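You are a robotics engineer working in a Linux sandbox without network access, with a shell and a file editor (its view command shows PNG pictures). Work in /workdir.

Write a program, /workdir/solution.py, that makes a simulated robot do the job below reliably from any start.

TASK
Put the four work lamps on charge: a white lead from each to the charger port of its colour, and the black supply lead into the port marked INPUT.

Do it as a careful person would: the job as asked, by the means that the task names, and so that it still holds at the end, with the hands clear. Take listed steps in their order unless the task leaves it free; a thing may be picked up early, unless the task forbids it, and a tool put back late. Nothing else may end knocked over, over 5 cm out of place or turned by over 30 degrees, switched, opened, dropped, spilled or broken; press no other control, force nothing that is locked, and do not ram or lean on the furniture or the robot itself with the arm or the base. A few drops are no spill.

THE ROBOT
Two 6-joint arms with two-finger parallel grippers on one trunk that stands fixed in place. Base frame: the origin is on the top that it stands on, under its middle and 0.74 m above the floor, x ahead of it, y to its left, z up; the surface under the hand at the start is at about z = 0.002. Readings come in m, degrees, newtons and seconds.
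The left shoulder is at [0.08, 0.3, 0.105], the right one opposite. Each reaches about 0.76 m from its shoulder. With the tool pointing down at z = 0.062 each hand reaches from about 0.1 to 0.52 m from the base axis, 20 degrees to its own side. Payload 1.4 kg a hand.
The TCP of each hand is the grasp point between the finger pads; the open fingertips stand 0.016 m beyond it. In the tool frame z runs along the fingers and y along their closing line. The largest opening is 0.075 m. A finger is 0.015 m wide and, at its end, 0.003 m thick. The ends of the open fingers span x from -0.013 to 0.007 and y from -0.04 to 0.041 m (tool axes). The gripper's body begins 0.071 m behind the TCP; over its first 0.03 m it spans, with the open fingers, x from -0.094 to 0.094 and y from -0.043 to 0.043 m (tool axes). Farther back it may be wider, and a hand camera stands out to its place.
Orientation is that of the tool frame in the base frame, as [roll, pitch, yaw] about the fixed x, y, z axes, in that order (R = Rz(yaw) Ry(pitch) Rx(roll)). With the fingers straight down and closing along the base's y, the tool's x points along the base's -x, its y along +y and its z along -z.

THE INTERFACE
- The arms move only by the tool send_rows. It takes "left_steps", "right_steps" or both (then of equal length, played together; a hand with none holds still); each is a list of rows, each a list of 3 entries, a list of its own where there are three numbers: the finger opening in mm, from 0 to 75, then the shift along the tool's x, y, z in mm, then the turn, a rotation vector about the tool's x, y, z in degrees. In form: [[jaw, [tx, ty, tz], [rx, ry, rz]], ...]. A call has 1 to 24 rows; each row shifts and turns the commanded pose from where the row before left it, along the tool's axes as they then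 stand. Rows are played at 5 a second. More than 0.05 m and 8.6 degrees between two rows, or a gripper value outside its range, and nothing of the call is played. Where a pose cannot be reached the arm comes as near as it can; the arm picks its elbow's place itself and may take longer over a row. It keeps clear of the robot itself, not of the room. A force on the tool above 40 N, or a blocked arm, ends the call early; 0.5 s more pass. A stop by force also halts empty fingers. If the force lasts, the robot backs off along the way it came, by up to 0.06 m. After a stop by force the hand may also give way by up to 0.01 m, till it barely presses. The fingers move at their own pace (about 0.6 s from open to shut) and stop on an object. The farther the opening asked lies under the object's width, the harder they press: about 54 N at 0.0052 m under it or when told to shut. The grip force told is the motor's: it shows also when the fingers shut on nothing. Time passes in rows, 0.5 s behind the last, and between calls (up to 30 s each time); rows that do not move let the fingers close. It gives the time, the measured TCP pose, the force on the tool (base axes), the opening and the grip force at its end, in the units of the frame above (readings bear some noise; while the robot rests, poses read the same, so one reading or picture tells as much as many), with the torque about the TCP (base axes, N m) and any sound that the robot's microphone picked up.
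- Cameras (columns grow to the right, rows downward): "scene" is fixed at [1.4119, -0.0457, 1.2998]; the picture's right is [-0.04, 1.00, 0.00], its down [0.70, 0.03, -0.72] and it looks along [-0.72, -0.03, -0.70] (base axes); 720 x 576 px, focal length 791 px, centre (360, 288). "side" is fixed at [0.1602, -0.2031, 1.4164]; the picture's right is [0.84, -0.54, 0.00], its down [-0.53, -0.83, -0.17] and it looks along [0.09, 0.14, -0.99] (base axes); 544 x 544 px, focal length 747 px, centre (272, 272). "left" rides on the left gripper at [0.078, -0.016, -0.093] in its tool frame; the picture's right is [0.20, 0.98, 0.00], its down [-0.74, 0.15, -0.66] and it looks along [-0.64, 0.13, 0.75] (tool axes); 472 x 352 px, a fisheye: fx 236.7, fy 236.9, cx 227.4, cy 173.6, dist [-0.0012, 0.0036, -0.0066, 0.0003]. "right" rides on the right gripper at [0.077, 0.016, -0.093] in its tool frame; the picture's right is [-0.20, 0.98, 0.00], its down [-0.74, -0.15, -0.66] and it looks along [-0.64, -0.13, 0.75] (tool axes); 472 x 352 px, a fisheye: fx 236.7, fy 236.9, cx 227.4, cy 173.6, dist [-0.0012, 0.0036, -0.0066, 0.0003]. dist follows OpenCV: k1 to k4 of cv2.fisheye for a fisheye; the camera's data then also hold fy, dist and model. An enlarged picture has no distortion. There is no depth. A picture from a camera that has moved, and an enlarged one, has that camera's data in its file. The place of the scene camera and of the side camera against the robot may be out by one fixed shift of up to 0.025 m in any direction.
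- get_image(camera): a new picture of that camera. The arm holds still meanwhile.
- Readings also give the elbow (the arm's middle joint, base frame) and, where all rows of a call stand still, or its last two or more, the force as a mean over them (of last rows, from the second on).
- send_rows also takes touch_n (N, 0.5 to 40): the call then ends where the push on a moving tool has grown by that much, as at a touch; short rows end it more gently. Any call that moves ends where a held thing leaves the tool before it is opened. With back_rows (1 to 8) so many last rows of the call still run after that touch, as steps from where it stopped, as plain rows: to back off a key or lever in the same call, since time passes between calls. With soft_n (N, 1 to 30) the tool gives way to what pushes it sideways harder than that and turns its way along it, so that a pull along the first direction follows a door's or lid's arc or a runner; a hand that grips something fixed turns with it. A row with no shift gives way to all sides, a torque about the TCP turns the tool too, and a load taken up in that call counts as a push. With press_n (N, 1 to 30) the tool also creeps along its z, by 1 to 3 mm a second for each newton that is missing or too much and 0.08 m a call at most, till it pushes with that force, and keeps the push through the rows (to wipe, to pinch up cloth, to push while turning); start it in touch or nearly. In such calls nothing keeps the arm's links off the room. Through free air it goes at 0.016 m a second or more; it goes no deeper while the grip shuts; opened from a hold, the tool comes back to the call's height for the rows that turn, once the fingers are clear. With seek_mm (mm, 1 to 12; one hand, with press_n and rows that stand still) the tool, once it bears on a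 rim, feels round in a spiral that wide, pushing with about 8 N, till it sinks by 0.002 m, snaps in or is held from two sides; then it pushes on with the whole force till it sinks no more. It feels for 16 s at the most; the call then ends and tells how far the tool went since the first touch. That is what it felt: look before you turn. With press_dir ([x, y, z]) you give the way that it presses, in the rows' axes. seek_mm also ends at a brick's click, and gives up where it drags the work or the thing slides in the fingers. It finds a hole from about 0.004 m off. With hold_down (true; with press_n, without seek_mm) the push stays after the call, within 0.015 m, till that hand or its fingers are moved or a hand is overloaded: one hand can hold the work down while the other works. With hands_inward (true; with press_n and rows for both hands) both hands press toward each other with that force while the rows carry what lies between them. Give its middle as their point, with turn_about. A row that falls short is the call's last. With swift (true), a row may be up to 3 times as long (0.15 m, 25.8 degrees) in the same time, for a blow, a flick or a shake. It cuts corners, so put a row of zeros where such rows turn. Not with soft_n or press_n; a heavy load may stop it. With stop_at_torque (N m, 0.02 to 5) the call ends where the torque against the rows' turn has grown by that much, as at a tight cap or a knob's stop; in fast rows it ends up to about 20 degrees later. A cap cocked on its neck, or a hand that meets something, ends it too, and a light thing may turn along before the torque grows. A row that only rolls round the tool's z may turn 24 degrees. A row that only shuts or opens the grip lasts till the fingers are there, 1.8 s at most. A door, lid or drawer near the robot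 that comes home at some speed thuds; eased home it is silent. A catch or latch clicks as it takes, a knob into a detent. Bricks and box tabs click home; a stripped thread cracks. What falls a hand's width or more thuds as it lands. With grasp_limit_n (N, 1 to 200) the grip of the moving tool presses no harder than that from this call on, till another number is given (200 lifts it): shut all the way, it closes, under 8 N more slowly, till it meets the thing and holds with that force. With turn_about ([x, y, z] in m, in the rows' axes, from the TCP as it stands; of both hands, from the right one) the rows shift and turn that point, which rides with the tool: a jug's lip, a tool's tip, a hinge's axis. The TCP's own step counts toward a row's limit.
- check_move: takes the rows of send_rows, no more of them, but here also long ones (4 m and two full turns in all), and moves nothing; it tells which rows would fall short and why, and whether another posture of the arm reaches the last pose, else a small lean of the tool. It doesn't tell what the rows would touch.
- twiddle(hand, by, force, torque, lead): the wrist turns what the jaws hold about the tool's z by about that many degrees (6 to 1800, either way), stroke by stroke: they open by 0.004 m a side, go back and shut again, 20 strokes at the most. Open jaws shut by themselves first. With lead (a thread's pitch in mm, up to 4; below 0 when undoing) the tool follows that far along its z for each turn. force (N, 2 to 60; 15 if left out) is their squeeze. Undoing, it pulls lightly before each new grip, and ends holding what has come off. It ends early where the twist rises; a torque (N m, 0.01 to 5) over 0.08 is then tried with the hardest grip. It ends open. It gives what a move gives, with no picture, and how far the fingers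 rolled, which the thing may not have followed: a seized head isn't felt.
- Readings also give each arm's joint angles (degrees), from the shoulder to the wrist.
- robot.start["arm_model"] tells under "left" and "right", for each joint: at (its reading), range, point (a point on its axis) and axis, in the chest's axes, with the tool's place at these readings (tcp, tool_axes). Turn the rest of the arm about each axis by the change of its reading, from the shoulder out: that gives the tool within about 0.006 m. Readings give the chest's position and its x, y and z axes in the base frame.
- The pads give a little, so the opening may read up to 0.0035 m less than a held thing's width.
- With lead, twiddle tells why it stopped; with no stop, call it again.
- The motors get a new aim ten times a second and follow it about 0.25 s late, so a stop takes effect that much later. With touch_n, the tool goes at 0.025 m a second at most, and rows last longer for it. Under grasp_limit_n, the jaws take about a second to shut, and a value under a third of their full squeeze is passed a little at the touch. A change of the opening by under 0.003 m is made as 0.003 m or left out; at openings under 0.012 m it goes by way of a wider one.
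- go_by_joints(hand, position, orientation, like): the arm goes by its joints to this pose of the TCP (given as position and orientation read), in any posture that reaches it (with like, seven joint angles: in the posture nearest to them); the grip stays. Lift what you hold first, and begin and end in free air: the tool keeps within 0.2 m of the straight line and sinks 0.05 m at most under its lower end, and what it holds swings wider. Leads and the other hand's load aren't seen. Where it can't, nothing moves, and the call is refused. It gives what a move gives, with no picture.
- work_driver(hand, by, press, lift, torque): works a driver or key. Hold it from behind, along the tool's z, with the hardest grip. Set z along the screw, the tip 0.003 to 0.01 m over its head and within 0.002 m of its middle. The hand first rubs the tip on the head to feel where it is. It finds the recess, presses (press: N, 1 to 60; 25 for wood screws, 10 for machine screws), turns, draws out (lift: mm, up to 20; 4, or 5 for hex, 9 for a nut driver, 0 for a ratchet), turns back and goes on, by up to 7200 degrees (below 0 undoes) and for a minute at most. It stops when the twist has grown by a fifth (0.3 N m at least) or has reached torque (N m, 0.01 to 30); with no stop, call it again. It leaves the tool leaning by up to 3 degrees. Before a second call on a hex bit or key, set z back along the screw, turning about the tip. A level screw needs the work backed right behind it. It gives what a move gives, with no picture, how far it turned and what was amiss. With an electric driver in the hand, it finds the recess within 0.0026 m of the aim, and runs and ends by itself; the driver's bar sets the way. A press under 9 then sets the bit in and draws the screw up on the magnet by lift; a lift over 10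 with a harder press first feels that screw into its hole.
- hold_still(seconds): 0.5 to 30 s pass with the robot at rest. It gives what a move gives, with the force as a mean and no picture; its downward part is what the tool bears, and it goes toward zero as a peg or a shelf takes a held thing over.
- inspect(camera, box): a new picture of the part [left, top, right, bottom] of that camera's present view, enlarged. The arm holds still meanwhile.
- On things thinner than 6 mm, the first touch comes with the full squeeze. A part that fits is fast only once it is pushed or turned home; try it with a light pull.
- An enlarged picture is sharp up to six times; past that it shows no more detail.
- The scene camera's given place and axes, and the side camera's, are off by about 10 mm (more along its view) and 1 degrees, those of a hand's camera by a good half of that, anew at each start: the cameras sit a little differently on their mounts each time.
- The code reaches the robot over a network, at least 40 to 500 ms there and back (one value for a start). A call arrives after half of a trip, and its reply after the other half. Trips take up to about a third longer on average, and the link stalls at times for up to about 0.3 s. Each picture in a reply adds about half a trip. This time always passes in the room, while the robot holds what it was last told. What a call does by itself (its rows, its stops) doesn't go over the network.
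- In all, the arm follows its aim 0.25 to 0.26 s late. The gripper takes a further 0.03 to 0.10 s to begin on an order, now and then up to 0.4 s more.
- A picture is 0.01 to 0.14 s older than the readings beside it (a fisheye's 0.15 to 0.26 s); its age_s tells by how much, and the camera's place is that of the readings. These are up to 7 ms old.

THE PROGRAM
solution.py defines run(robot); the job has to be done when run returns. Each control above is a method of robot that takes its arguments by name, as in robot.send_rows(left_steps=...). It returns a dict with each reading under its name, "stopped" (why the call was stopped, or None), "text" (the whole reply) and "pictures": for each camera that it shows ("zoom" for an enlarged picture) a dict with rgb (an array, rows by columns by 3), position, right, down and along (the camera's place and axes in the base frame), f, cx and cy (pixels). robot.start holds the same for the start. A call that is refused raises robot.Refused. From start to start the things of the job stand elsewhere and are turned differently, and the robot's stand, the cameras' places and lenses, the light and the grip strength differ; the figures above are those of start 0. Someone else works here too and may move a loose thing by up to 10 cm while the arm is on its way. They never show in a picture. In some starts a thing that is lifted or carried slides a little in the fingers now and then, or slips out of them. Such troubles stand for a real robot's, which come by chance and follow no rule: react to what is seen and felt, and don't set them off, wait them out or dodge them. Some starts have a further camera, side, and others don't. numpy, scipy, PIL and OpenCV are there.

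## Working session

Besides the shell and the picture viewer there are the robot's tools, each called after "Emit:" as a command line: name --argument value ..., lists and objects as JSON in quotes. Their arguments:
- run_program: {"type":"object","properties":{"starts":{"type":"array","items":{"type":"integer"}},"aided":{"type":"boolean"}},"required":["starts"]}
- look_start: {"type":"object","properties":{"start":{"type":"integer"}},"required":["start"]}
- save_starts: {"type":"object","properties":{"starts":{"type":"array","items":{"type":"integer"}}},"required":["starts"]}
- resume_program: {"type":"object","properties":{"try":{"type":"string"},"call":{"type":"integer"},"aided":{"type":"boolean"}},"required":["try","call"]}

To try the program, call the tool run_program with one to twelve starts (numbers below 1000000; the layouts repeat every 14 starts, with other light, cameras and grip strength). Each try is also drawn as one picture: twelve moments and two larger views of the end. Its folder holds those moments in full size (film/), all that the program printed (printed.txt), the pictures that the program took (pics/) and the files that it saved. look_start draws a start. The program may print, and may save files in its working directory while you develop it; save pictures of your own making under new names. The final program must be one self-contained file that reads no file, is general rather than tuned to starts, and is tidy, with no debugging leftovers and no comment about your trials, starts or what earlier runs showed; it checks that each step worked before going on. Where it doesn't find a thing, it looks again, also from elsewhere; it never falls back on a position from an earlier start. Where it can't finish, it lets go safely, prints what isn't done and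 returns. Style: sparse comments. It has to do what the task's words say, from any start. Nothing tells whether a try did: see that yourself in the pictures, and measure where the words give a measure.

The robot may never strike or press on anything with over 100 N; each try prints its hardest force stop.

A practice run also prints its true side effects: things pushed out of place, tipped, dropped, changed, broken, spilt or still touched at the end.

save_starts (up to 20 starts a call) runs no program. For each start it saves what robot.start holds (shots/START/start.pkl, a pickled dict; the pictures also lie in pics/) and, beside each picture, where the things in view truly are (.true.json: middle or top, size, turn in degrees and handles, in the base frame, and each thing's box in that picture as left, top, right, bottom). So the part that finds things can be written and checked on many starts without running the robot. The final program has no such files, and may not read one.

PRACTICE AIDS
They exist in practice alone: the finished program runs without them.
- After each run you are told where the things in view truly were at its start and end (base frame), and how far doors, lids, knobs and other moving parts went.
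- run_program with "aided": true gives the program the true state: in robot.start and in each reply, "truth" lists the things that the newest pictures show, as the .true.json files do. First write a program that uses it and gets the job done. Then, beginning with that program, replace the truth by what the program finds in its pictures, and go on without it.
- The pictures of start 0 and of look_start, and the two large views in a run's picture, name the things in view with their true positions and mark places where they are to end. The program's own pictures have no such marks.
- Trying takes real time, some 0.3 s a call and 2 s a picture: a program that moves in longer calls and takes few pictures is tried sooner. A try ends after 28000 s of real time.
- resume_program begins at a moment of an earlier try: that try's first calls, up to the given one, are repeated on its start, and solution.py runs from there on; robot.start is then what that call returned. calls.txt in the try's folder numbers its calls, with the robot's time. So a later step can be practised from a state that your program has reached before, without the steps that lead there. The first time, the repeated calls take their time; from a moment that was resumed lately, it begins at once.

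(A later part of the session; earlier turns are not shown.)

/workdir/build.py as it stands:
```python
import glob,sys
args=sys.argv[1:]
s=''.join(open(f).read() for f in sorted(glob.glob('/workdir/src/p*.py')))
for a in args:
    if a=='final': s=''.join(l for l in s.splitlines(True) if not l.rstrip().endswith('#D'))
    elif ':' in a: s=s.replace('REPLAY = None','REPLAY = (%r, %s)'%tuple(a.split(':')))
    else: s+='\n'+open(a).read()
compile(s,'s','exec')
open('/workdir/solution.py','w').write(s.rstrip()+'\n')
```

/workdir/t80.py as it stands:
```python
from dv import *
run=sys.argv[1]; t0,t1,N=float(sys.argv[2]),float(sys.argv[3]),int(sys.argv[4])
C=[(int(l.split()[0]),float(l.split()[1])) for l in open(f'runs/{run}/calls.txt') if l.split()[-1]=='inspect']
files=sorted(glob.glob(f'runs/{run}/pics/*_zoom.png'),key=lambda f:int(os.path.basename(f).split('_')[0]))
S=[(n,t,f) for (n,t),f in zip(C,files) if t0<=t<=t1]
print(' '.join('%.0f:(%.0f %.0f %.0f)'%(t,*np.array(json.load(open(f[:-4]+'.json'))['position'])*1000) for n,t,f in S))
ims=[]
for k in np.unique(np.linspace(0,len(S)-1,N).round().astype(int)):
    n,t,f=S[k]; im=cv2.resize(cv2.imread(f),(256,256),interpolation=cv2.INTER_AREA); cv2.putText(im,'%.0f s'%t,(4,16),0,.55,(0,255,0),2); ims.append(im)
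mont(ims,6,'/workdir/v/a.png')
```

```bash
cd /workdir && python t80.py 038_start149 495 570 12 && cp v/a.png v/b1.png && python t80.py 038_start157 735 775 6 && cp v/a.png v/b2.png && python t80.py 038_start158 747 775 6 && cp v/a.png v/b3.png && python -c "
import cv2,numpy as np
ims=[cv2.imread('v/b%d.png'%k) for k in (1,2,3)]
w=max(i.shape[1] for i in ims)
cv2.imwrite('v/a.png',np.vstack([np.pad(i,((0,6),(0,w-i.shape[1]),(0,0))) for i in ims]))"
for s in "149 500 520" "157 740 765" "158 752 772"; do set -- $s; awk -v a=$2 -v b=$3 '$2>=a&&$2<=b{printf "%s:%s ",$2,$4}END{print ""}' runs/038_start$1/calls.txt; done
```

```text
497:(213 -143 175) 502:(166 -144 130) 517:(150 -268 190) 520:(183 -141 171) 524:(213 -141 173) 530:(168 -146 130) 545:(150 -266 191) 548:(186 -146 174) 553:(212 -146 174) 558:(167 -147 130) 568:(169 -145 168)
736:(152 203 197) 739:(243 195 175) 743:(225 197 131) 755:(267 143 196) 764:(255 247 178) 768:(239 250 131)
752:(277 80 167) 755:(265 98 136) 771:(155 90 195) 774:(285 69 179)
501.9:send_rows 502.4:inspect 504.6:send_rows 506.1:send_rows 507.9:send_rows 509.5:send_rows 510.8:send_rows 512.3:send_rows 514.2:send_rows 516.7:send_rows 517.2:inspect 520.0:send_rows 
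742.9:send_rows 743.2:inspect 745.4:send_rows 746.7:send_rows 748.4:send_rows 749.8:send_rows 752.3:send_rows 754.3:send_rows 754.6:inspect 757.0:send_rows 758.7:send_rows 760.1:send_rows 762.0:send_rows 764.2:send_rows 764.5:inspect 
754.6:send_rows 754.7:inspect 756.7:send_rows 757.8:send_rows 759.6:send_rows 760.8:send_rows 761.7:send_rows 762.9:send_rows 764.5:send_rows 768.3:send_rows 771.3:send_rows 771.4:inspect 
```

View /workdir/v/a.png

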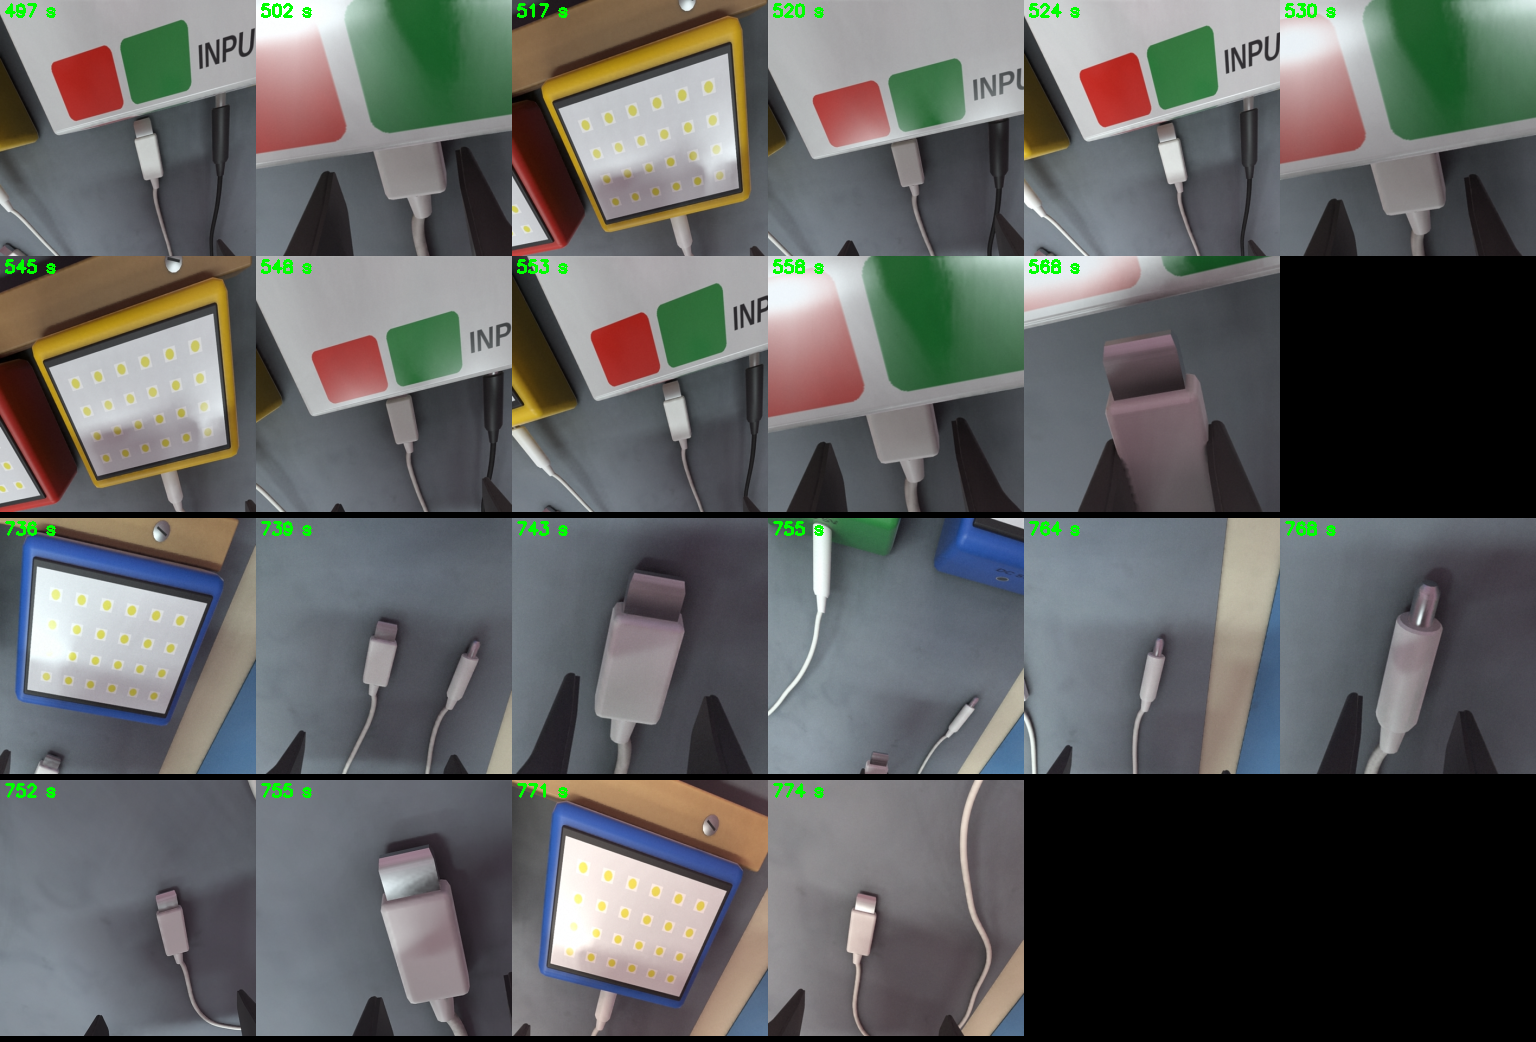

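```bash
cd /workdir && python build.py && cat ln.sh && sed -n 385,562p old/solution_final_035.py
```

```text
#!/bin/bash
# lines of calls a..b
python - "$@" <<'P'
import sys,re
r,a,b=sys.argv[1],int(sys.argv[2]),int(sys.argv[3])
for l in open('/workdir/runs/%s/log.txt'%r):
    m=re.match(r'(   \.)?\s*([\d.]+)\s+(\d+) ',l)
    if m and a<=int(m[3])<=b and (len(sys.argv)<5 or not re.search(sys.argv[4],l)): print(l.rstrip()[:200])
P
    a = np.radians(np.linspace(a0, a1, n))
    return np.c_[np.full(n, x * MM), r * MM * np.sin(a), r * MM * np.cos(a), np.zeros(n), np.cos(a), -np.sin(a)]


class Shape:
    def __init__(self, width, height, reach, body, tip, creases):
        self.width, self.height, self.reach = width * MM, height * MM, reach * MM
        self.body, self.tip, self.creases = np.vstack(body) * MM, np.vstack(tip) * MM, np.vstack(creases)


FLAT = Shape(16, 9.4, 9, [rounded_box(-28, 0, 8, 4.7, 2.1)], [slab(0, 6, 2.25), slab(6.95, 6, 2.25), slab(9, 5.4, 0.9)],
             [line((0, -5.5, 2.25), (0, 5.5, 2.25), 12), *(line((9, -5, z), (9, 5, z), 12) for z in (-0.9, 0.9)),
              *(line((0.5, y, 2.25), (6.7, y, 2.25), 8) for y in (-6, 6)),
              *(line((7, 6 * side, 2.25), (9, 5.4 * side, 0.9), 3) for side in (-1, 1))])
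ROUND = Shape(10.3, 10.3, 9.05, [ring(-27.7, 4.3), ring(-25.85, 5.16), ring(-0.64, 5.16), ring(0, 4.56)],
              [ring(0, 2.73), ring(7.42, 2.73), ring(9.05, 1.62)],
              [arc(0, 2.73, -65, 65, 9), arc(9.05, 1.62, -70, 70, 7), arc(0, 4.56, -70, 70, 11),
               arc(-0.64, 5.16, -70, 70, 11)])
SHAPES = {"flat": FLAT, "round": ROUND, "black": ROUND}
LIKELY = 0.6


def outline(view, M, points, spacing):
    """Edge samples round a convex part's silhouette, normals outward, and the silhouette itself."""
    uv = view.project(apply(M, points)).astype(np.float32)
    hull = cv2.convexHull(uv, returnPoints=False)[:, 0]
    a, b = points[hull], points[np.roll(hull, -1)]
    run = np.r_[0, np.cumsum(dist(uv[hull], uv[np.roll(hull, -1)]))]
    s = np.arange(spacing / 2, run[-1], spacing)
    k = np.searchsorted(run, s) - 1
    t = ((s - run[k]) / (run[k + 1] - run[k]))[:, None]
    return np.hstack([a[k] + t * (b[k] - a[k]), unit(b[k] - a[k])]), uv[hull]


def plug_parts(view, M, kind, back=-1.0):
    """The plug's visible edges ahead of x = back."""
    shape = SHAPES[kind]
    px = view.f / M[2, 3] * MM
    body, body_hull = outline(view, M, shape.body, max(2.0, 0.8 * px))
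    tip, tip_hull = outline(view, M, shape.tip, max(2.0, 0.8 * px))
    body = body[(body[:, 0] > back) & ((body[:, 0] > -26 * MM) | (np.abs(body[:, 1]) > 3.5 * MM))]
    body = body[~within(tip_hull, view.project(apply(M, body[:, :3])), 0.3 * px)]
    tip = tip[tip[:, 0] > 0.6 * MM]
    if inv(M)[0, 3] > 0.02 and px > 4:
        tip = shape.creases if kind == "flat" else np.vstack([tip, shape.creases])
    else:
        tip = tip[~within(body_hull, view.project(apply(M, tip[:, :3])))]
    return [(view, body, differs), (view, tip, differs)]


def lying(view, guess, loose=1.0):
    """A prior for a plug on the table."""
    return lambda M: offset(guess, view.pose @ M) / [0.02, 0.02 * loose, 0.3, 0.005, 0.005, 0.002 * loose]


def spread(*limits_and_counts):
    axes = [np.linspace(-limit, limit, n) for limit, n in limits_and_counts]
    return [g.ravel() for g in np.meshgrid(*axes)]


def all_edges(parts):
    return np.vstack([edges for _, edges, _ in parts])


def fit_plug(view, guess, kind, loose=1.0, wide=False):
    """The pose of a lying plug near the guess and the share of its outline that was found."""
    M = inv(view.pose) @ guess
    px = view.f / np.linalg.norm(M[:3, 3]) * MM
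    n = 2 * int(np.clip(1.6 * px, 3, 7)) + 1
    sideways = (7.5 * MM, 2 * n + 3) if wide else (3 * MM, n)
    along, front, rear = spread((7 * MM, n if wide else 2 * n + 1), sideways, sideways)
    moves = np.c_[0 * along, 0 * along, (front - rear) / 0.028, along, front, 0 * along]
    M = vote(view, M, all_edges(plug_parts(view, M, kind)), moves)[0]
    reaches = np.clip(np.round(np.array([0.9, 0.7, 0.5]) * px), 2, 8)
    M, error = fit_edges(M, lambda M: plug_parts(view, M, kind), reaches, lying(view, guess, loose), 0.3)
    return view.pose @ M, (error < max(0.5, 0.25 * px)).sum() / max(len(error), 30)


def fit_close(view, plug):
    """Like fit_plug, from just above a plug that may also lie with its tail or its nose lifted."""
    flat = level(plug.pose, TABLE_Z + SHAPES[plug.kind].height / 2)
    others = [flat, flat @ shift(6 * MM), flat @ shift(-6 * MM), flat @ pitched(0.25),
              flat @ shift(-28 * MM) @ pitched(-0.25) @ shift(28 * MM)]
    fits = []
    for wide, guess in itertools.product((False, True), [plug.pose] + others):
        fits.append(fit_plug(view, guess, plug.kind, 4.0, wide))
        if fits[-1][1] > 0.88:
            break
    return max(fits, key=lambda fit: fit[1])


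def likeness(view, plug, kind):
    """From 0 to about 1: body, strain relief and cord stand out alike, and all round them is table."""
    shape, M, sign = SHAPES[kind], inv(view.pose) @ plug, -1 if kind == "black" else 1
    x, y = np.meshgrid(np.arange(-62.0, 35), np.arange(-22.0, 23))
    P = apply(M, np.stack([x, y, 0 * x], -1) * MM)
    uv, seen, px = view.project(P), view.sees(P), view.f / np.linalg.norm(M[:3, 3]) * MM
    if seen[(x > -44) & (x < 14) & (np.abs(y) < 11)].mean() < 0.95:
        return 0.0
    colour = np.log(view.sample(uv) + 12)
    tone = sign * colour.mean(-1)
    hull, tip = (outline(view, M, points, 9.0)[1] for points in (shape.body, shape.tip))
    out = ~within(hull, uv, 1.2 * px) & ~within(tip, uv, 1.5 * px) & seen
    body = within(hull, uv, -1.2 * px) & ~within(tip, uv, px) & seen
    flanks = [out & (x > -28) & (x < 0) & (side * y > 0) for side in (-1, 1)]
    close, far = within(hull, uv, 4.5 * px), np.abs(y) > 11
    if body.sum() < 100 or min((flank & part).sum() for flank in flanks for part in (close, far)) < 20:
        return 0.0
    ground = np.percentile(tone[(flanks[0] | flanks[1]) & close], 35)
    contrast = np.median(tone[body]) - ground
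    left, right = (np.median(colour[flank & far], 0) for flank in flanks)
    crevice = contrast > 1.3 or np.abs(left - right).max() > 0.45 or max(np.ptp(left), np.ptp(right)) > 0.3
    if contrast < 0.2 or (crevice and kind == "black"):
        return 0.0
    on = np.clip((tone - ground) / contrast * 2.5 - 0.4, 0, 1)
    thin = np.clip((tone - ndimage.grey_opening(tone, (9, 9))) / contrast * 2.5 - 0.4, 0, 1) * seen

    def share(patch):
        return on[patch].mean() if patch.sum() > 8 else 0.3

    def cord(beyond):
        fan = (beyond > 3) & (beyond < 22) & (np.abs(y) < 4 + 0.7 * beyond)
        return (thin * fan).max(0)[fan.any(0)].mean()

    relief = share(out & (x < -29) & (x > -36) & (np.abs(y) <= 1))
    neck = min(share(out & (x < -31) & (x > -42) & (side * y >= 4) & (side * y <= 8)) for side in (-1, 1))
    nose = share(out & (x > 1) & (x < 14) & (np.abs(y) <= shape.width / MM / 2 + 1))
    stray = sum(share(flank & close) for flank in flanks) + neck + nose + 1.5 * cord(x - 10)
    return max(0.0, 0.55 * share(body) + 0.1 * relief + 0.35 * cord(-35 - x) - 0.25 * stray)


def middle_of(plug):
    return apply(plug, (-14 * MM, 0, 0))


class Plug:
    """A loose plug; mate is the one at the other end of its lead."""

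    def __init__(self, kind, pose, merit=0.0):
        self.kind, self.pose, self.merit, self.mate = kind, pose, merit, None

    @property
    def place(self):
        return middle_of(self.pose)[:2]


def plug_guesses(view, x, y, kinds):
    top = Map(view, x, y, 8 * MM, 1.25 * MM)
    for kind in kinds:
        half, sign = SHAPES[kind].width / MM / 2, -1 if kind == "black" else 1

        def score(box):
            quarters = [box(0, dx, dy * (half - 2.3), 10, 3) for dx in (-7, 7) for dy in (-1, 1)]
            inner = np.min([value for value, _ in quarters], 0)
            sides = np.sort([box(0, dx, dy * (half + 6), 10, 3)[0] for dx in (-7, 7) for dy in (-1, 1)], 0)[2]
            ends = [np.minimum(box(0, dx, -5.5, 5, 3)[0], box(0, dx, 5.5, 5, 3)[0]) for dx in (-23, 23)]
            ends.append(np.minimum(box(0, -32, 0, 9, 7)[0], box(0, 32, 0, 9, 7)[0]))
            clear = (np.min([share for _, share in quarters], 0) > 0.9) & (box(1, 0, 0, 24, 6)[0] < 0.36)
            return np.where(clear, inner - np.max([sides, *ends], 0) - 0.06, 0).astype(np.float32)

        peaks = top.sweep([sign * top.tone, top.vivid], np.radians(np.arange(0, 180, 10)), score, 0.01)
        for (_, middle), turn in itertools.product(peaks[:16], (0, np.pi)):
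            yield kind, level(middle, TABLE_Z + SHAPES[kind].height / 2) @ frame(yawed(turn)) @ shift(14 * MM)


def examine(view, guess, kind):
    """The plug of this kind that fits best near the guess; a merit over LIKELY means that it is one."""
    plugs = []
    for pitch, loose, wide, doubt in ((0.0, 1.0, False, 0.0), (0.0, 1.0, True, 0.0), (0.4, 4.0, False, 0.03)):
        pose, share = fit_plug(view, guess @ pitched(pitch), kind, loose, wide)
        alike = likeness(view, pose, kind)
        plugs.append(Plug(kind, pose, (share + alike) / 2 - doubt))
        if share > 0.78 or alike < 0.36:
            break
    return max(plugs, key=lambda plug: plug.merit)


def find_plugs(view, x, y, kinds=tuple(SHAPES), least=LIKELY):
```

Emit:
run_program --starts '[149]'

```text
start 149: the program ran to its end; ended at 1303 s after 889 calls; force stops 0; side effects: none; picture: runs/039_start149/film.png
truly, at the start (base frame, m): white lead middle [0.425, -0.318, 0.004]; white flat plug middle [0.316, -0.332, 0.007], turned 112.0 degrees; white round plug middle [0.336, -0.382, 0.007], turned 112.0 degrees; white lead middle [0.351, -0.189, 0.004]; white flat plug middle [0.245, -0.164, 0.007], turned 91.0 degrees; white round plug middle [0.245, -0.218, 0.007], turned 91.0 degrees; white lead middle [0.423, 0.091, 0.004]; white flat plug middle [0.314, 0.077, 0.007], turned 83.0 degrees; white round plug middle [0.321, 0.131, 0.007], turned 83.0 degrees; white lead middle [0.296, 0.186, 0.004]; white flat plug middle [0.187, 0.179, 0.007], turned 79.0 degrees; white round plug middle [0.197, 0.232, 0.007], turned 79.0 degrees; black supply lead middle [0.36, -0.025, 0.004]; black round plug middle [0.334, -0.106, 0.007], turned 87.0 degrees; lantern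 deck middle [0.382, 0.468, 0.028], turned 82.0 degrees; led board middle [0.211, 0.382, 0.043], turned 90.0 degrees
truly, at the end (base frame, m): white lead middle [0.33, -0.285, 0.014]; white flat plug middle [0.234, -0.179, 0.028], turned 90.0 degrees; white round plug middle [0.233, -0.388, 0.028], turned 90.0 degrees; white lead middle [0.332, -0.183, 0.013]; white flat plug middle [0.234, -0.083, 0.027], turned 89.0 degrees; white round plug middle [0.233, -0.282, 0.028], turned 91.0 degrees; white lead middle [0.325, -0.029, 0.015]; white flat plug middle [0.234, -0.147, 0.028], turned 90.0 degrees; white round plug middle [0.233, 0.088, 0.028], turned 90.0 degrees; white lead middle [0.322, 0.075, 0.015]; white flat plug middle [0.234, -0.051, 0.028], turned 90.0 degrees; white round plug middle [0.233, 0.198, 0.028], turned 90.0 degrees; black supply lead middle [0.322, -0.043, 0.008]; black round plug middle [0.233, -0.115, 0.028], turned 90.0 degrees; lantern deck middle [0.382, 0.468, 0.028], turned 82.0 degrees; led board middle [0.211, 0.382, 0.043], turned 90.0 degrees
```

```bash
cd /workdir && grep -n TROUBLE runs/039_start149/log.txt; n=$(grep TROUBLE runs/039_start149/log.txt | head -1 | awk '{print $2}'); ./ln.sh 039_start149 $((n-14)) $((n+50)) | cut -c1-190; cat build.py; cat vw.py
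```

```text
457: 548.9 347 TROUBLE serve the fingers missed a plug serve/fetch/pick
   . 521.6 333 pic 333 right serve/confirm/seat_in
 521.6 333 seated yellow lamp 9.42 0.47 1
 521.6 333 SERVE yellow port
   . 525.3 334 move right [ 230.35 -285.97  100.  ] err [-0.35 -0.33  0.23] [-0.01 -0.23  0.1  -0.02  0.   -0.33] [-0.31 -8.51  2.45  5.96  0.07  1.6 ]
   . 525.3 335 pic 335 right settle/visit/sight
   . 525.3 335 trim right [1.86 2.19 0.06] -0.356
 525.3 335 visit yellow (185 -285 54, 2)
   . 528.6 336 move right [ 265.07 -159.7    82.  ] err [ 1.13  0.8  -0.96] [-0.11  0.13  0.07 -0.41 -0.18  0.04] [ 25.97  17.99 -11.75  -4.72   0.6   23.54]
   . 528.6 337 pic 337 right fetch/pick/refind
   . 533.8 338 move right [ 295.03 -158.24   82.  ] err [0.67 0.74 0.04] [ 0.17 -0.03 -0.02 -0.21  0.17  0.02] [-2.54  5.56 -6.38  0.92  0.14 -2.69]
   . 533.8 339 pic 339 right fetch/pick/refind
 533.8 339 refind flat (231 -161 8, -177) -> (231 -160 7, -177) 0.751
   . 538.8 340 move right [ 247.93 -159.03   38.41] err [-3.63 -1.47 -0.86] [ 0.11 -0.01  0.34  0.45 -0.07  0.18] [  4.43  -5.93  16.94 -10.37  -0.19   4.58]
   . 538.8 341 pic 341 right fetch/pick/hover
 538.8 341 hover [-1.46  0.59  0.6  13.42  3.05 29.56] 8.18 1 -1.5
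   . 541.3 342 move right [ 247.58 -157.64   35.04] err [1.72 1.04 1.21] [ 0.11  0.13 -0.48  0.15  0.19  0.09] [-0.33  1.4  -0.79 -0.28 -0.61  0.27]
   . 541.3 343 pic 343 right fetch/pick/hover
 541.3 343 hover [-1.54  0.25 -0.18 18.61 -1.1  28.45] 8.2 1 -1.47
   . 544.0 344 move right [ 247.41 -157.75   26.36] err [-0.11  0.65  0.79] [ 0.03  0.07 -0.25  0.28 -0.12  0.21] [-0.07  0.58  1.83 -2.23 -0.18 -0.25]
 544.0 344 snug [-0.11  0.65  8.09]
   . 547.4 346 move right [ 247.41 -157.75   14.06] err [ 0.79  1.75 11.49] [ 0.01 -1.   -1.78  2.57 -0.27  0.28] [-0.08  1.11  1.99 -3.21  0.12 -0.25]
 548.9 347 gap 0 [ 0.3 -0.2  9.3] [1.59 4.55 6.89]
 548.9 347 TROUBLE serve the fingers missed a plug serve/fetch/pick
   . 553.6 350 move right [ 249.  -153.8   82. ] err [2.7  1.3  1.04] [-0.1   0.47 -0.74  0.13 -0.04 -0.1 ] [-0.   -3.57 -9.29 12.86 -0.   -0.  ]
 553.6 350 SERVE yellow port
   . 556.2 351 move right [ 230.21 -284.99  100.  ] err [-1.31 -0.71 -1.46] [-0.04  0.21  0.25  0.05  0.19  0.13] [-27.32 -16.1   10.21   4.44   1.04 -25.29]
   . 556.2 352 pic 352 right settle/visit/sight
   . 556.2 352 trim right [1.82 2.16 0.06] -0.43
 556.2 352 visit yellow (185 -285 54, 2)
   . 559.5 353 move right [ 264.11 -157.06   82.  ] err [ 1.59 -0.04  0.57] [-0.22  0.09 -0.24 -0.06 -0.13 -0.41] [ 26.25  17.38 -11.95  -4.83   0.43  23.74]
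   . 559.5 354 pic 354 right fetch/pick/refind
   . 564.0 355 move right [ 294.08 -155.83   82.  ] err [-1.08 -1.27  1.17] [-0.12 -0.3   0.1   0.27 -0.05 -0.2 ] [-2.49  5.55 -6.03  0.57  0.09 -2.32]
   . 564.0 356 pic 356 right fetch/pick/refind
 564.0 356 refind flat (230 -158 8, -178) -> (231 -159 7, -179) 0.741
   . 568.5 357 move right [ 247.77 -158.22   38.21] err [-0.57  1.12  0.56] [ 0.14  0.08 -0.19  0.24 -0.15  0.4 ] [  4.25  -5.7   16.93 -10.89  -0.02   5.28]
   . 568.5 358 pic 358 right fetch/pick/hover
 568.5 358 hover [-1.17  0.63  0.33 17.11 -0.17 31.04] 7.86 1 -1.06
   . 571.2 359 move right [ 247.07 -157.33   26.14] err [0.53 0.73 1.33] [ 0.08 -0.19 -0.17  0.08 -0.   -0.06] [-0.25  1.54  1.55 -2.53 -0.29  0.09]
 571.2 359 snug [0.53 0.73 8.63]
   . 572.9 360 move right [ 247.07 -157.33   26.14] err [0.23 0.53 0.43] [ 0.09 -0.06 -0.07 -0.    0.03  0.05] [-0.08  0.19  0.17 -0.08  0.    0.06]
 572.9 360 snug [0.23 0.53 7.73]
   . 576.3 362 move right [ 247.07 -157.33   13.84] err [-0.77  0.03  4.23] [ 0.02 -0.44 -0.55  1.11 -0.13 -0.02] [-0.13  1.25  1.81 -2.93 -0.03  0.01]
 577.8 363 gap 15.4 [-0.1 -1.1  5. ] [-0.77  0.53 -0.77]
   . 580.5 364 move right [ 247.07 -157.33   73.84] err [-0.17  0.33 -1.67] [-0.03  0.29  0.14 -0.22 -0.19 -0.07] [-0.05 -4.07 -9.12 13.12  0.22 -0.01]
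   . 580.5 365 pic 365 right serve/fetch/hold_of
 580.5 365 hold flat [-1.49  1.25 -0.05 -1.31  0.02 -0.49] 1 15
   . 583.0 366 move right [ 246.9 -157.    82. ] err [-0.2   0.3  -2.03] [ 0.04  0.38  0.14 -0.21 -0.08 -0.06] [-0.   -0.44 -1.83  2.27  0.    0.  ]
   . 585.1 367 move right [267.62 -79.59  82.  ] err [-0.92  0.09 -1.53] [ 0.02 -0.04  0.42 -0.34 -0.2  -0.01] [  9.49  12.42 -14.92   1.55   0.93  10.43]
   . 585.1 368 pic 368 right insert/sight_port/sight
   . 585.1 368 trim right [-0.88  2.22  0.01] -1.2
   . 587.8 369 move right [266.98 -75.99  39.81] err [-0.98  0.39 -1.31] [ 0.05  0.35 -0.08  0.18 -0.11  0.58] [-0.08  2.8   5.87 -8.67 -1.42 -2.33]
   . 587.8 370 pic 370 right insert/line_up/hold_of
 587.8 370 hold flat [-1.26  1.2   0.04 -1.29 -0.01 -0.42] 0.972 15
   . 587.8 371 pic 371 right tip/sight_port/sight
   . 587.8 371 tip [  0.57  -0.57  -0.28 -22.78   0.13  -1.24] F [-0.2 -0.2 -0.6] site [ 205.9  -109.92   54.05] [ 0.13 -0.12  2.05]
   . 591.2 372 move right [257.1  -75.79  39.97] err [-0.4  -1.01 -2.67] [ 0.01  0.41  0.16 -0.13  0.09 -0.4 ] [ 1.03 -2.16  2.36 -0.98 -0.04  0.73]
   . 591.2 373 pic 373 right tip/sight_port/sight
   . 591.2 373 tip [  0.37  -0.28   0.21 -14.41   2.04  -2.67] F [ 1.1  0.1 -1.4] site [ 205.09 -109.28   54.16] [ 0.15 -0.12  2.25]
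   . 593.8 374 move right [248.17 -75.27  40.08] err [ 0.63  0.07 -1.98] [-0.01  0.41 -0.03 -0.21  0.08 -0.21] [ 1.17 -1.65  1.39 -0.17 -0.09  1.37]
   . 593.8 375 pic 375 right tip/sight_port/sight
   . 593.8 375 tip [ 0.25 -0.11  0.18 -6.6   0.96 -2.14] F [2.2 1.1 0. ] site [ 205.07 -108.45   54.3 ] [ 0.23 -0.15  2.29]
   . 596.4 376 move right [244.14 -74.56  40.28] err [ 0.36 -0.84 -0.98] [-0.16  0.    0.23 -0.19  0.04  0.16] [ 0.59 -0.98  0.69  0.05 -0.11  0.76]
   . 596.4 377 pic 377 right tip/sight_port/sight
   . 596.4 377 tip [ 0.19  0.03 -0.28 -1.93  0.39 -0.71] F [-0.7 -0.4 -0.8] site [ 205.46 -108.82   53.98] [ 0.35 -0.12  2.24]
   . 598.9 378 move right [244.56 -74.93  40.01] err [1.44 1.63 1.3 ] [ 0.09  0.07 -0.45  0.07  0.13  0.07] [ 0.   -0.04 -0.12  0.04 -0.15 -0.28]
   . 598.9 379 pic 379 right tip/sight_port/sight
   . 598.9 379 tip [-0.11  0.39 -0.06 -3.85 -1.13  0.76] F [ 1.8  0.6 -0.6] site [ 205.25 -108.39   54.38] [ 0.36 -0.05  2.32]
   . 601.3 380 move right [244.27 -74.45  40.37] err [-0.57 -0.35  0.24] [ 0.06  0.03 -0.08  0.26  0.07  0.12] [-0.02 -0.02  0.31  0.07 -0.19 -0.07]
   . 601.3 381 pic 381 right tip/sight_port/sight
   . 601.3 381 tip [ 0.16 -0.03 -0.05 -1.73  0.4   0.27] F [-0.6 -0.4 -1.6] site [ 204.94 -108.33   54.44] [0.33 0.03 2.31]
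 601.3 381 lined up [-1.73  0.4   0.27]
   . 604.5 382 move right [234.95 -74.76  40.35] err [5.05 0.76 0.65] [-0.19 -0.08 -0.24 -0.62  0.71 -0.25] [ 1.1  -1.34  1.71 -0.49 -0.08  1.04]
   . 604.5 383 pic 383 right tip/sight_port/sight
   . 604.5 383 tip [-0.12  1.24  0.01  0.77 -0.12 -0.09] F [ 1.1  0.3 -0.3] site [ 204.07 -107.95   54.67] [0.35 0.1  2.37]
   . 607.1 386 pic 386 right tip/sight_port/sight
   . 607.1 386 tip [-0.06  0.79 -0.    2.18  0.15 -0.04] F [-0.7 -3.2 -1.8] site [ 203.2  -108.26   54.77] [0.41 0.55 2.56]
 607.1 386 push 5 [0. 0. 0.] [ 2.18  0.15 -0.04] [-0.7 -3.2 -1.8]
   . 609.8 389 pic 389 right tip/sight_port/sight
   . 609.8 389 tip [-0.02  0.55 -0.    2.99  0.29 -0.02] F [ 4.1 -2.1 -2.2] site [ 201.94 -108.05   54.91] [0.44 0.72 2.65]
 609.8 389 push 8 [0. 0. 0.] [ 2.99  0.29 -0.02] [ 4.1 -2.1 -2.2]
   . 612.5 392 pic 392 right tip/sight_port/sight
   . 612.5 392 tip [-0.01  0.5   0.    3.03  0.28 -0.02] F [ 8.6 -0.7 -1.9] site [ 201.17 -107.65   55.26] [0.56 0.87 2.74]
 612.5 392 push 11 [0. 0. 0.] [ 3.03  0.28 -0.02] [ 8.6 -0.7 -1.9]
   . 615.0 395 pic 395 right tip/sight_port/sight
   . 615.0 395 tip [-0.07  0.06 -0.01  4.69  0.27 -0.01] F [11.6  1.4 -3.8] site [ 200.16 -107.33   55.35] [0.59 1.14 2.84]
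 615.0 395 push 14 [0. 0. 0.] [ 4.69  0.27 -0.01] [11.6  1.4 -3.8]
import glob,sys
args=sys.argv[1:]
s=''.join(open(f).read() for f in sorted(glob.glob('/workdir/src/p*.py')))
for a in args:
    if a=='final': s=''.join(l for l in s.splitlines(True) if not l.rstrip().endswith('#D'))
    elif ':' in a: s=s.replace('REPLAY = None','REPLAY = (%r, %s)'%tuple(a.split(':')))
    else: s+='\n'+open(a).read()
compile(s,'s','exec')
open('/workdir/solution.py','w').write(s.rstrip()+'\n')
from dv import *
run=sys.argv[1]; cols=int(sys.argv[3]) if len(sys.argv)>3 else 4
V=allkept(run) if sys.argv[2]=='all' else [kept(run,int(x)) for x in sys.argv[2].split(',')]
ims=[]
for v in V:
    if sys.argv[2]=='all' and 'calib' in v.d['who']: continue
    im=u8(v.rgb); cv2.putText(im,'%d f%d'%(v.n,v.f),(4,16),0,.6,(0,255,0),2); ims.append(im)
mont(ims,cols,'/workdir/v/a.png')
```

```bash
cd /workdir && cat > t85.py <<'EOF'
import glob,re,sys,numpy as np
num=lambda s:[float(x) for x in re.findall(r'-?\d+\.?\d*',s)]
rows=[]
for r in sorted(glob.glob('runs/%s_start*/log.txt'%sys.argv[1])):
    L=open(r).read().splitlines()
    for i,l in enumerate(L):
        m=re.match(r'\s*[\d.]+\s+\d+ gap (\S+) \[(.*?)\] \[(.*?)\]',l)
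        if m and ' move ' in L[i-1]:
            err=num(L[i-1].split('err')[1].split(']')[0]); at=num(L[i-1].split('[')[1].split(']')[0])
            kind=[x for x in L[max(0,i-14):i] if ' refind ' in x and 'pic' not in x]
            kind=kind[-1].split()[3] if kind else '?'
            nxt=[x for x in L[i+1:i+5] if ' hold ' in x or 'TROUBLE' in x]
            rows.append((err[2]-5,float(m[1]),kind,r[5:-8],l.split()[1],at,err[:2],num(m[3]),nxt[0][11:80] if nxt else ''))
z=np.array([r[0] for r in rows]); print(len(z),np.histogram(z,np.arange(-4,10))[0])
for r in sorted(rows):
    if r[0]>2.2 or r[1]<8: print('%.1f'%r[0],*r[1:])
EOF
python t85.py "03[0-9]"; grep -n "def pick" -A 22 src/p*.py | cut -c1-170
```

```text
554 [  0   1  44 443  48   3   4   2   0   0   2   5   0]
-4.1 0.0 black 031_start22 88 [293.23, -90.53, 26.99] [-1.23, -1.07] [1.47, 1.03, -0.18] TROUBLE serve the fingers missed a plug serve/fetch/fetch/pick
2.7 15.0 flat 032_start110 317 [358.67, -11.62, 13.84] [0.73, 0.82] [0.73, 1.32, 2.78] hold flat [ 0.16 -2.74 -0.27  1.48  0.04 -2.4 ] 1 15
2.9 15.4 flat 032_start109 405 [382.54, 52.51, 14.0] [2.16, -1.71] [2.16, -1.71, 2.96] 
3.5 14.9 flat 037_start21877 320 [244.76, -157.64, 13.03] [0.94, 1.24] [1.14, 1.64, 3.61] hold flat [ -1.55 -10.19   0.28   0.25   0.04  -1.6 ] 1 14.9
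3.6 15.2 flat 032_start107 269 [245.2, -157.41, 12.57] [1.5, 0.01] [1.6, 0.11, 3.55] hold flat [ -1.41 -10.41  -0.14   1.31  -0.01  -1.35] 1 15.2
6.2 0.0 flat 032_start100 854 [235.84, -190.12, 15.61] [1.06, 0.92] [2.36, 2.02, 6.42] TROUBLE serve the fingers missed a plug serve/fetch/pick
6.5 0.0 flat 039_start149 347 [247.41, -157.75, 14.06] [0.79, 1.75] [1.59, 4.55, 6.89] TROUBLE serve the fingers missed a plug serve/fetch/pick
7.2 0.0 flat 034_start116 627 [346.36, 86.53, 18.27] [-0.06, -0.23] [0.34, 0.17, 7.45] TROUBLE serve the fingers missed a plug serve/fetch/pick
7.3 0.0 flat 034_start116 472 [314.89, -12.12, 15.18] [0.61, 1.32] [1.81, 2.82, 8.19] TROUBLE serve the fingers missed a plug serve/shove/pick
7.3 0.0 flat 031_start40 865 [250.58, -183.74, 12.07] [0.82, 1.04] [1.22, 1.34, 7.53] TROUBLE serve the fingers missed a plug serve/fetch/fetch/pick
7.4 0.0 flat 033_start123 333 [381.9, 51.64, 13.92] [2.1, -0.94] [2.6, -0.84, 7.83] TROUBLE serve the fingers missed a plug serve/fetch/pick
7.5 0.0 flat 033_start112 487 [318.68, 41.59, 15.96] [1.72, 1.71] [2.72, 1.81, 7.96] TROUBLE serve the fingers missed a plug serve/fetch/pick
src/p9.py:154:    def pick(self, arm, plug):
src/p9.py-155-        """Lifts a plug. The fingers narrow above the height of a cord, so as to pinch none that lies beside it."""
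src/p9.py-156-        self.refind(arm, plug)
src/p9.py-157-        self.hover(arm, plug)
src/p9.py-158-        grip = self.any_grip(arm, plug)
src/p9.py-159-        for _ in range(3):
src/p9.py-160-            arm.move(shift(z=7.3 * MM) @ grip, step=0.008)
src/p9.py-161-            log("snug", (arm.pose[:3, 3] - grip[:3, 3]) / MM)  #D
src/p9.py-162-            if abs(arm.pose[2, 3] - grip[2, 3] - 7.3 * MM) < 1.3 * MM:
src/p9.py-163-                break
src/p9.py-164-        arm.grip(SHAPES[plug.kind].width / MM + 1.2)
src/p9.py-165-        arm.move(shift(z=-5 * MM) @ grip, step=0.008, free=False)
src/p9.py-166-        arm.grip(0)
src/p9.py-167-        log("gap", arm.gap / MM, arm.force, (arm.pose[:3, 3] - grip[:3, 3]) / MM)  #D
src/p9.py-168-        if arm.gap < 0.0055:
src/p9.py-169-            raise Stuck("the fingers missed a plug")
src/p9.py-170-        self.held, self.grasp = plug, inv(shift(z=arm.pose[2, 3] - grip[2, 3]) @ grip) @ plug.pose
src/p9.py-171-        arm.move(shift(z=0.012) @ arm.pose, self.any_grip(arm, plug, 0.055), step=0.012, free=False)
src/p9.py-172-
src/p9.py-173-    def hold_of(self, arm, guess, droop=0.33):
src/p9.py-174-        """Measures how the plug sits in the fingers; None unless it sits well enough to be pushed in."""
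src/p9.py-175-        kind = self.held.kind
src/p9.py-176-        if arm.gap < 0.004:
```

```bash
cd /workdir && grep -n "def push_from_behind" -A 16 src/p9.py | cut -c1-170; cat > t86.py <<'EOF'
import glob,re,sys,numpy as np
num=lambda s:[float(x) for x in re.findall(r'-?\d+\.?\d*',s)]
for r in sorted(glob.glob('runs/%s_start*/log.txt'%sys.argv[1])):
    L=open(r).read().splitlines()
    for i,l in enumerate(L):
        if 'push_from_behind/sight_port' in l and 'push_from_behind/sight_port' not in ''.join(L[max(0,i-4):i]):
            j=next(k for k in range(i,len(L)) if ' tip [' in L[k])
            e=next(k for k in range(j,len(L)) if ' move ' in L[k])
            tips=[x for x in L[j:e] if ' tip [' in x]
            site=lambda x:num(x.split('site')[1])[0]
            mv=lambda x:(num(x.split('[')[1].split(']')[0])[0],num(x.split('err')[1].split(']')[0]))
            print(r[5:-8],l.split()[2],'pushes',len(tips)-1,'site x %.1f -> %.1f'%(site(tips[0]),site(tips[-1])),'depth %.1f -> %.1f'%(num(tips[0].split('tip')[1])[3],num(tips[-1].split('tip')[1])[3]),'start',mv(L[j-2]) if ' move ' in L[j-2] else '', 'back',mv(L[e]),'up',mv(L[e+1])[1] if ' move ' in L[e+1] else '')
EOF
python t86.py "03[2-9]" | cut -c1-230 | tail -40
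```

```text
380:    def push_from_behind(self, arm, port, depth):
381-        """A gripped flat plug can jam; pushed by its back, with the fingers astride the cord, it does not."""
382-        hold = self.stance(arm, port, depth)
383-        arm.jaw = 16
384-        self.descend(arm, port, depth - 4, BEHIND[0])
385-        arm.grip(8)
386-        for back in (3, 0.5):
387-            self.sight_port(arm, port)
388-            arm.move(port.plug_at(depth - back) @ inv(hold), step=0.006, free=False)
389-        self.press(arm, port, hold)
390-        arm.jaw = 14
391-        arm.move(port.plug_at(depth - 3) @ inv(BEHIND[0]), step=0.008, free=False)
392-
393-    def confirm(self, port):
394-        """Looks whether a plug is home, and pushes it again until it is."""
395-        port.home = False
396-        for _ in range(3):
032_start100 389 pushes 9 site x 207.4 -> 198.5 depth 0.8 -> 9.0 start (261.37, [2.83, 0.41, 1.72]) back (254.64, [-0.44, 0.26, -0.9]) up [0.8, 0.3, 2.68]
032_start100 551 pushes 6 site x 206.0 -> 200.8 depth 1.9 -> 9.5 start (259.93, [1.57, -0.14, 1.02]) back (257.13, [-0.33, 0.79, -1.32]) up [5.3, 1.7, 4.99]
032_start100 pic pushes 7 site x 207.1 -> 198.7 depth 2.7 -> 9.1 start (260.5, [1.6, -0.98, -0.51]) back (254.36, [2.24, 1.04, 1.99]) up [4.3, -0.1, 4.07]
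032_start104 278 pushes 8 site x 205.5 -> 200.1 depth 3.0 -> 9.4 start (258.17, [1.43, -0.5, -0.01]) back (254.76, [-0.26, 1.16, 0.76]) up [1.9, 1.2, 3.88]
032_start104 704 pushes 6 site x 205.6 -> 201.1 depth 2.0 -> 9.3 start (258.83, [1.57, -0.18, -2.87]) back (255.99, [0.71, 1.38, 2.69]) up [0.8, 2.7, 2.72]
032_start105 487 pushes 6 site x 203.8 -> 194.9 depth 3.2 -> 9.0 start (259.23, [1.57, 0.55, 0.05]) back (252.68, [2.22, 1.72, 0.21]) up [2.7, 1.1, 3.41]
032_start105 660 pushes 6 site x 206.5 -> 200.0 depth 2.9 -> 9.5 start (261.02, [1.08, 0.55, 0.94]) back (257.24, [-0.14, 0.24, 0.7]) up [6.4, 2.2, 3.35]
032_start107 707 pushes 7 site x 205.3 -> 199.2 depth 2.5 -> 8.9 start (256.89, [1.01, 0.66, -0.27]) back (251.52, [0.28, 0.67, 0.53]) up [2.6, 1.4, 5.01]
032_start108 339 pushes 6 site x 207.4 -> 202.4 depth 3.8 -> 9.3 start (258.84, [0.46, -0.44, -1.22]) back (255.38, [0.72, 0.06, 0.19]) up [0.8, 2.9, 2.56]
032_start108 709 pushes 10 site x 209.2 -> 207.0 depth 2.5 -> 9.2 start (258.85, [1.85, 0.22, -0.1]) back (259.01, [-4.71, -0.81, -1.93]) up [-6.9, -0.6, 2.63]
032_start109 307 pushes 5 site x 207.5 -> 202.8 depth 3.2 -> 9.4 start (262.54, [0.66, 1.32, 0.21]) back (259.76, [0.04, 3.22, 0.97]) up [-1.3, 4.1, 3.61]
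032_start110 375 pushes 7 site x 209.3 -> 201.8 depth 1.4 -> 9.6 start (262.45, [2.95, -0.17, 1.42]) back (257.53, [1.47, 1.47, 1.44]) up [3.7, 0.4, 4.84]
032_start110 526 pushes 5 site x 210.3 -> 206.3 depth 3.3 -> 9.6 start (264.32, [0.08, -0.31, -0.79]) back (261.77, [1.53, 0.43, 1.74]) up [0.1, 1.5, 1.69]
033_start113 263 pushes 7 site x 204.7 -> 195.6 depth 0.9 -> 9.3 start (258.54, [2.46, 1.17, -0.35]) back (251.81, [0.99, 0.28, -0.56]) up [1.0, 0.7, 2.36]
033_start117 360 pushes 7 site x 204.9 -> 201.8 depth 4.6 -> 9.0 start (260.24, [-0.04, 0.42, -0.38]) back (259.76, [-5.66, 4.4, -0.51]) up [-4.4, 0.8, 1.51]
033_start117 628 pushes 6 site x 205.2 -> 198.0 depth 3.3 -> 9.2 start (256.86, [0.64, -1.03, -0.53]) back (250.52, [0.58, -1.16, -0.61]) up [2.0, 0.3, 2.07]
033_start120 271 pushes 6 site x 203.8 -> 195.2 depth 4.2 -> 9.2 start (257.35, [-0.05, -0.73, -0.83]) back (249.75, [2.35, 0.27, 1.0]) up [2.3, 1.1, 4.64]
033_start120 658 pushes 6 site x 202.8 -> 196.9 depth 3.3 -> 9.3 start (256.12, [0.78, -0.14, -2.37]) back (251.19, [1.01, 1.11, 2.24]) up [1.1, 1.6, 3.91]
033_start121 472 pushes 5 site x 202.9 -> 194.1 depth 3.3 -> 8.9 start (258.25, [1.65, 0.7, -0.04]) back (252.62, [1.68, 1.87, -0.45]) up [2.6, 2.7, 1.54]
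033_start121 786 pushes 6 site x 205.6 -> 199.2 depth 4.8 -> 9.3 start (256.52, [-0.52, -0.88, -0.8]) back (250.57, [2.53, 1.93, 0.8]) up [2.4, 1.8, 4.35]
033_start122 478 pushes 8 site x 202.5 -> 200.9 depth 1.2 -> 8.8 start (259.75, [3.05, -0.58, -1.0]) back (259.91, [-6.31, -1.1, -0.1]) up [-3.1, -2.0, 0.56]
033_start123 554 pushes 6 site x 211.0 -> 204.1 depth 2.1 -> 8.8 start (261.33, [1.97, -0.68, 0.1]) back (256.42, [1.48, 1.55, 0.72]) up [3.6, 1.2, 1.83]
034_start124 403 pushes 5 site x 206.8 -> 198.6 depth 4.1 -> 9.1 start (260.85, [-0.25, -1.29, -0.43]) back (254.93, [1.47, 0.5, -0.04]) up [1.4, 0.3, 1.92]
034_start124 696 pushes 6 site x 210.3 -> 205.7 depth 3.7 -> 8.9 start (263.91, [-0.01, 1.02, -2.13]) back (260.69, [1.61, 0.4, -1.05]) up [1.3, 1.0, 0.04]
034_start125 546 pushes 6 site x 201.9 -> 199.7 depth 5.2 -> 9.1 start (259.57, [-1.07, 0.91, -1.59]) back (259.29, [-4.69, 3.05, -1.21]) up [-4.1, 0.6, 2.24]
034_start126 553 pushes 5 site x 206.2 -> 197.9 depth 3.9 -> 9.4 start (259.96, [0.04, 0.22, -0.72]) back (254.62, [-0.72, 1.26, -0.35]) up [1.8, 1.5, 0.97]
034_start126 pic pushes 8 site x 206.0 -> 198.1 depth 3.4 -> 9.2 start (258.62, [0.88, 1.27, -0.54]) back (251.7, [1.9, 0.47, -1.08]) up [-0.6, -0.6, -0.37]
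034_start127 410 pushes 5 site x 202.5 -> 196.9 depth 5.0 -> 9.2 start (255.91, [-0.51, -0.75, -0.4]) back (251.63, [1.87, 0.56, 0.41]) up [2.4, 1.6, 5.18]
034_start129 378 pushes 5 site x 205.4 -> 200.0 depth 2.9 -> 9.2 start (261.47, [0.93, 0.12, 0.82]) back (257.8, [-0.6, -0.6, -0.04]) up [1.4, 0.6, 4.14]
034_start129 544 pushes 4 site x 212.5 -> 206.4 depth 4.6 -> 9.2 start (261.54, [-1.04, -0.35, -1.14]) back (257.88, [-1.98, 0.37, -0.81]) up [-1.7, -1.1, -0.66]
034_start130 431 pushes 5 site x 207.4 -> 200.6 depth 4.4 -> 9.2 start (258.56, [-0.66, 0.3, -0.38]) back (254.26, [2.54, 0.13, 0.75]) up [2.7, -0.2, 2.88]
034_start131 630 pushes 9 site x 205.7 -> 196.6 depth 1.8 -> 9.2 start (257.25, [2.25, 0.43, -0.82]) back (248.73, [2.37, 0.04, -0.07]) up [3.0, 1.1, 3.52]
034_start133 483 pushes 8 site x 204.1 -> 200.8 depth 3.1 -> 8.7 start (260.18, [0.82, 1.06, 0.15]) back (259.3, [-4.5, 3.03, -1.53]) up [-3.6, -0.2, 2.29]
034_start133 655 pushes 5 site x 206.5 -> 199.4 depth 4.3 -> 9.4 start (260.99, [-0.29, -0.1, -0.91]) back (256.6, [2.1, 1.75, -0.1]) up [2.5, 1.6, 2.64]
037_start21877 390 pushes 9 site x 205.1 -> 196.1 depth 2.1 -> 9.3 start (258.49, [0.91, 0.78, -0.35]) back (249.84, [2.46, 0.36, -0.1]) up [3.8, 1.8, 1.63]
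037_start21877 pic pushes 5 site x 204.9 -> 197.3 depth 4.2 -> 9.5 start (259.39, [-0.19, 0.55, -0.13]) back (253.95, [-0.05, -0.46, -0.5]) up [1.6, 0.2, 2.38]
037_start21877 pic pushes 6 site x 205.4 -> 200.2 depth 2.3 -> 8.8 start (257.01, [1.39, 0.94, -0.59]) back (251.67, [0.73, 1.69, 3.45]) up [1.8, 1.0, 2.64]
037_start381907 698 pushes 9 site x 202.0 -> 193.8 depth 1.5 -> 9.2 start (256.71, [1.69, 0.97, -0.78]) back (248.9, [2.3, -0.02, -1.01]) up [0.3, 1.0, 3.12]
039_start149 421 pushes 5 site x 205.0 -> 199.0 depth 3.7 -> 8.9 start (257.56, [0.24, -0.67, -0.88]) back (252.7, [0.0, -1.3, -1.75]) up [0.6, -0.5, 0.53]
```

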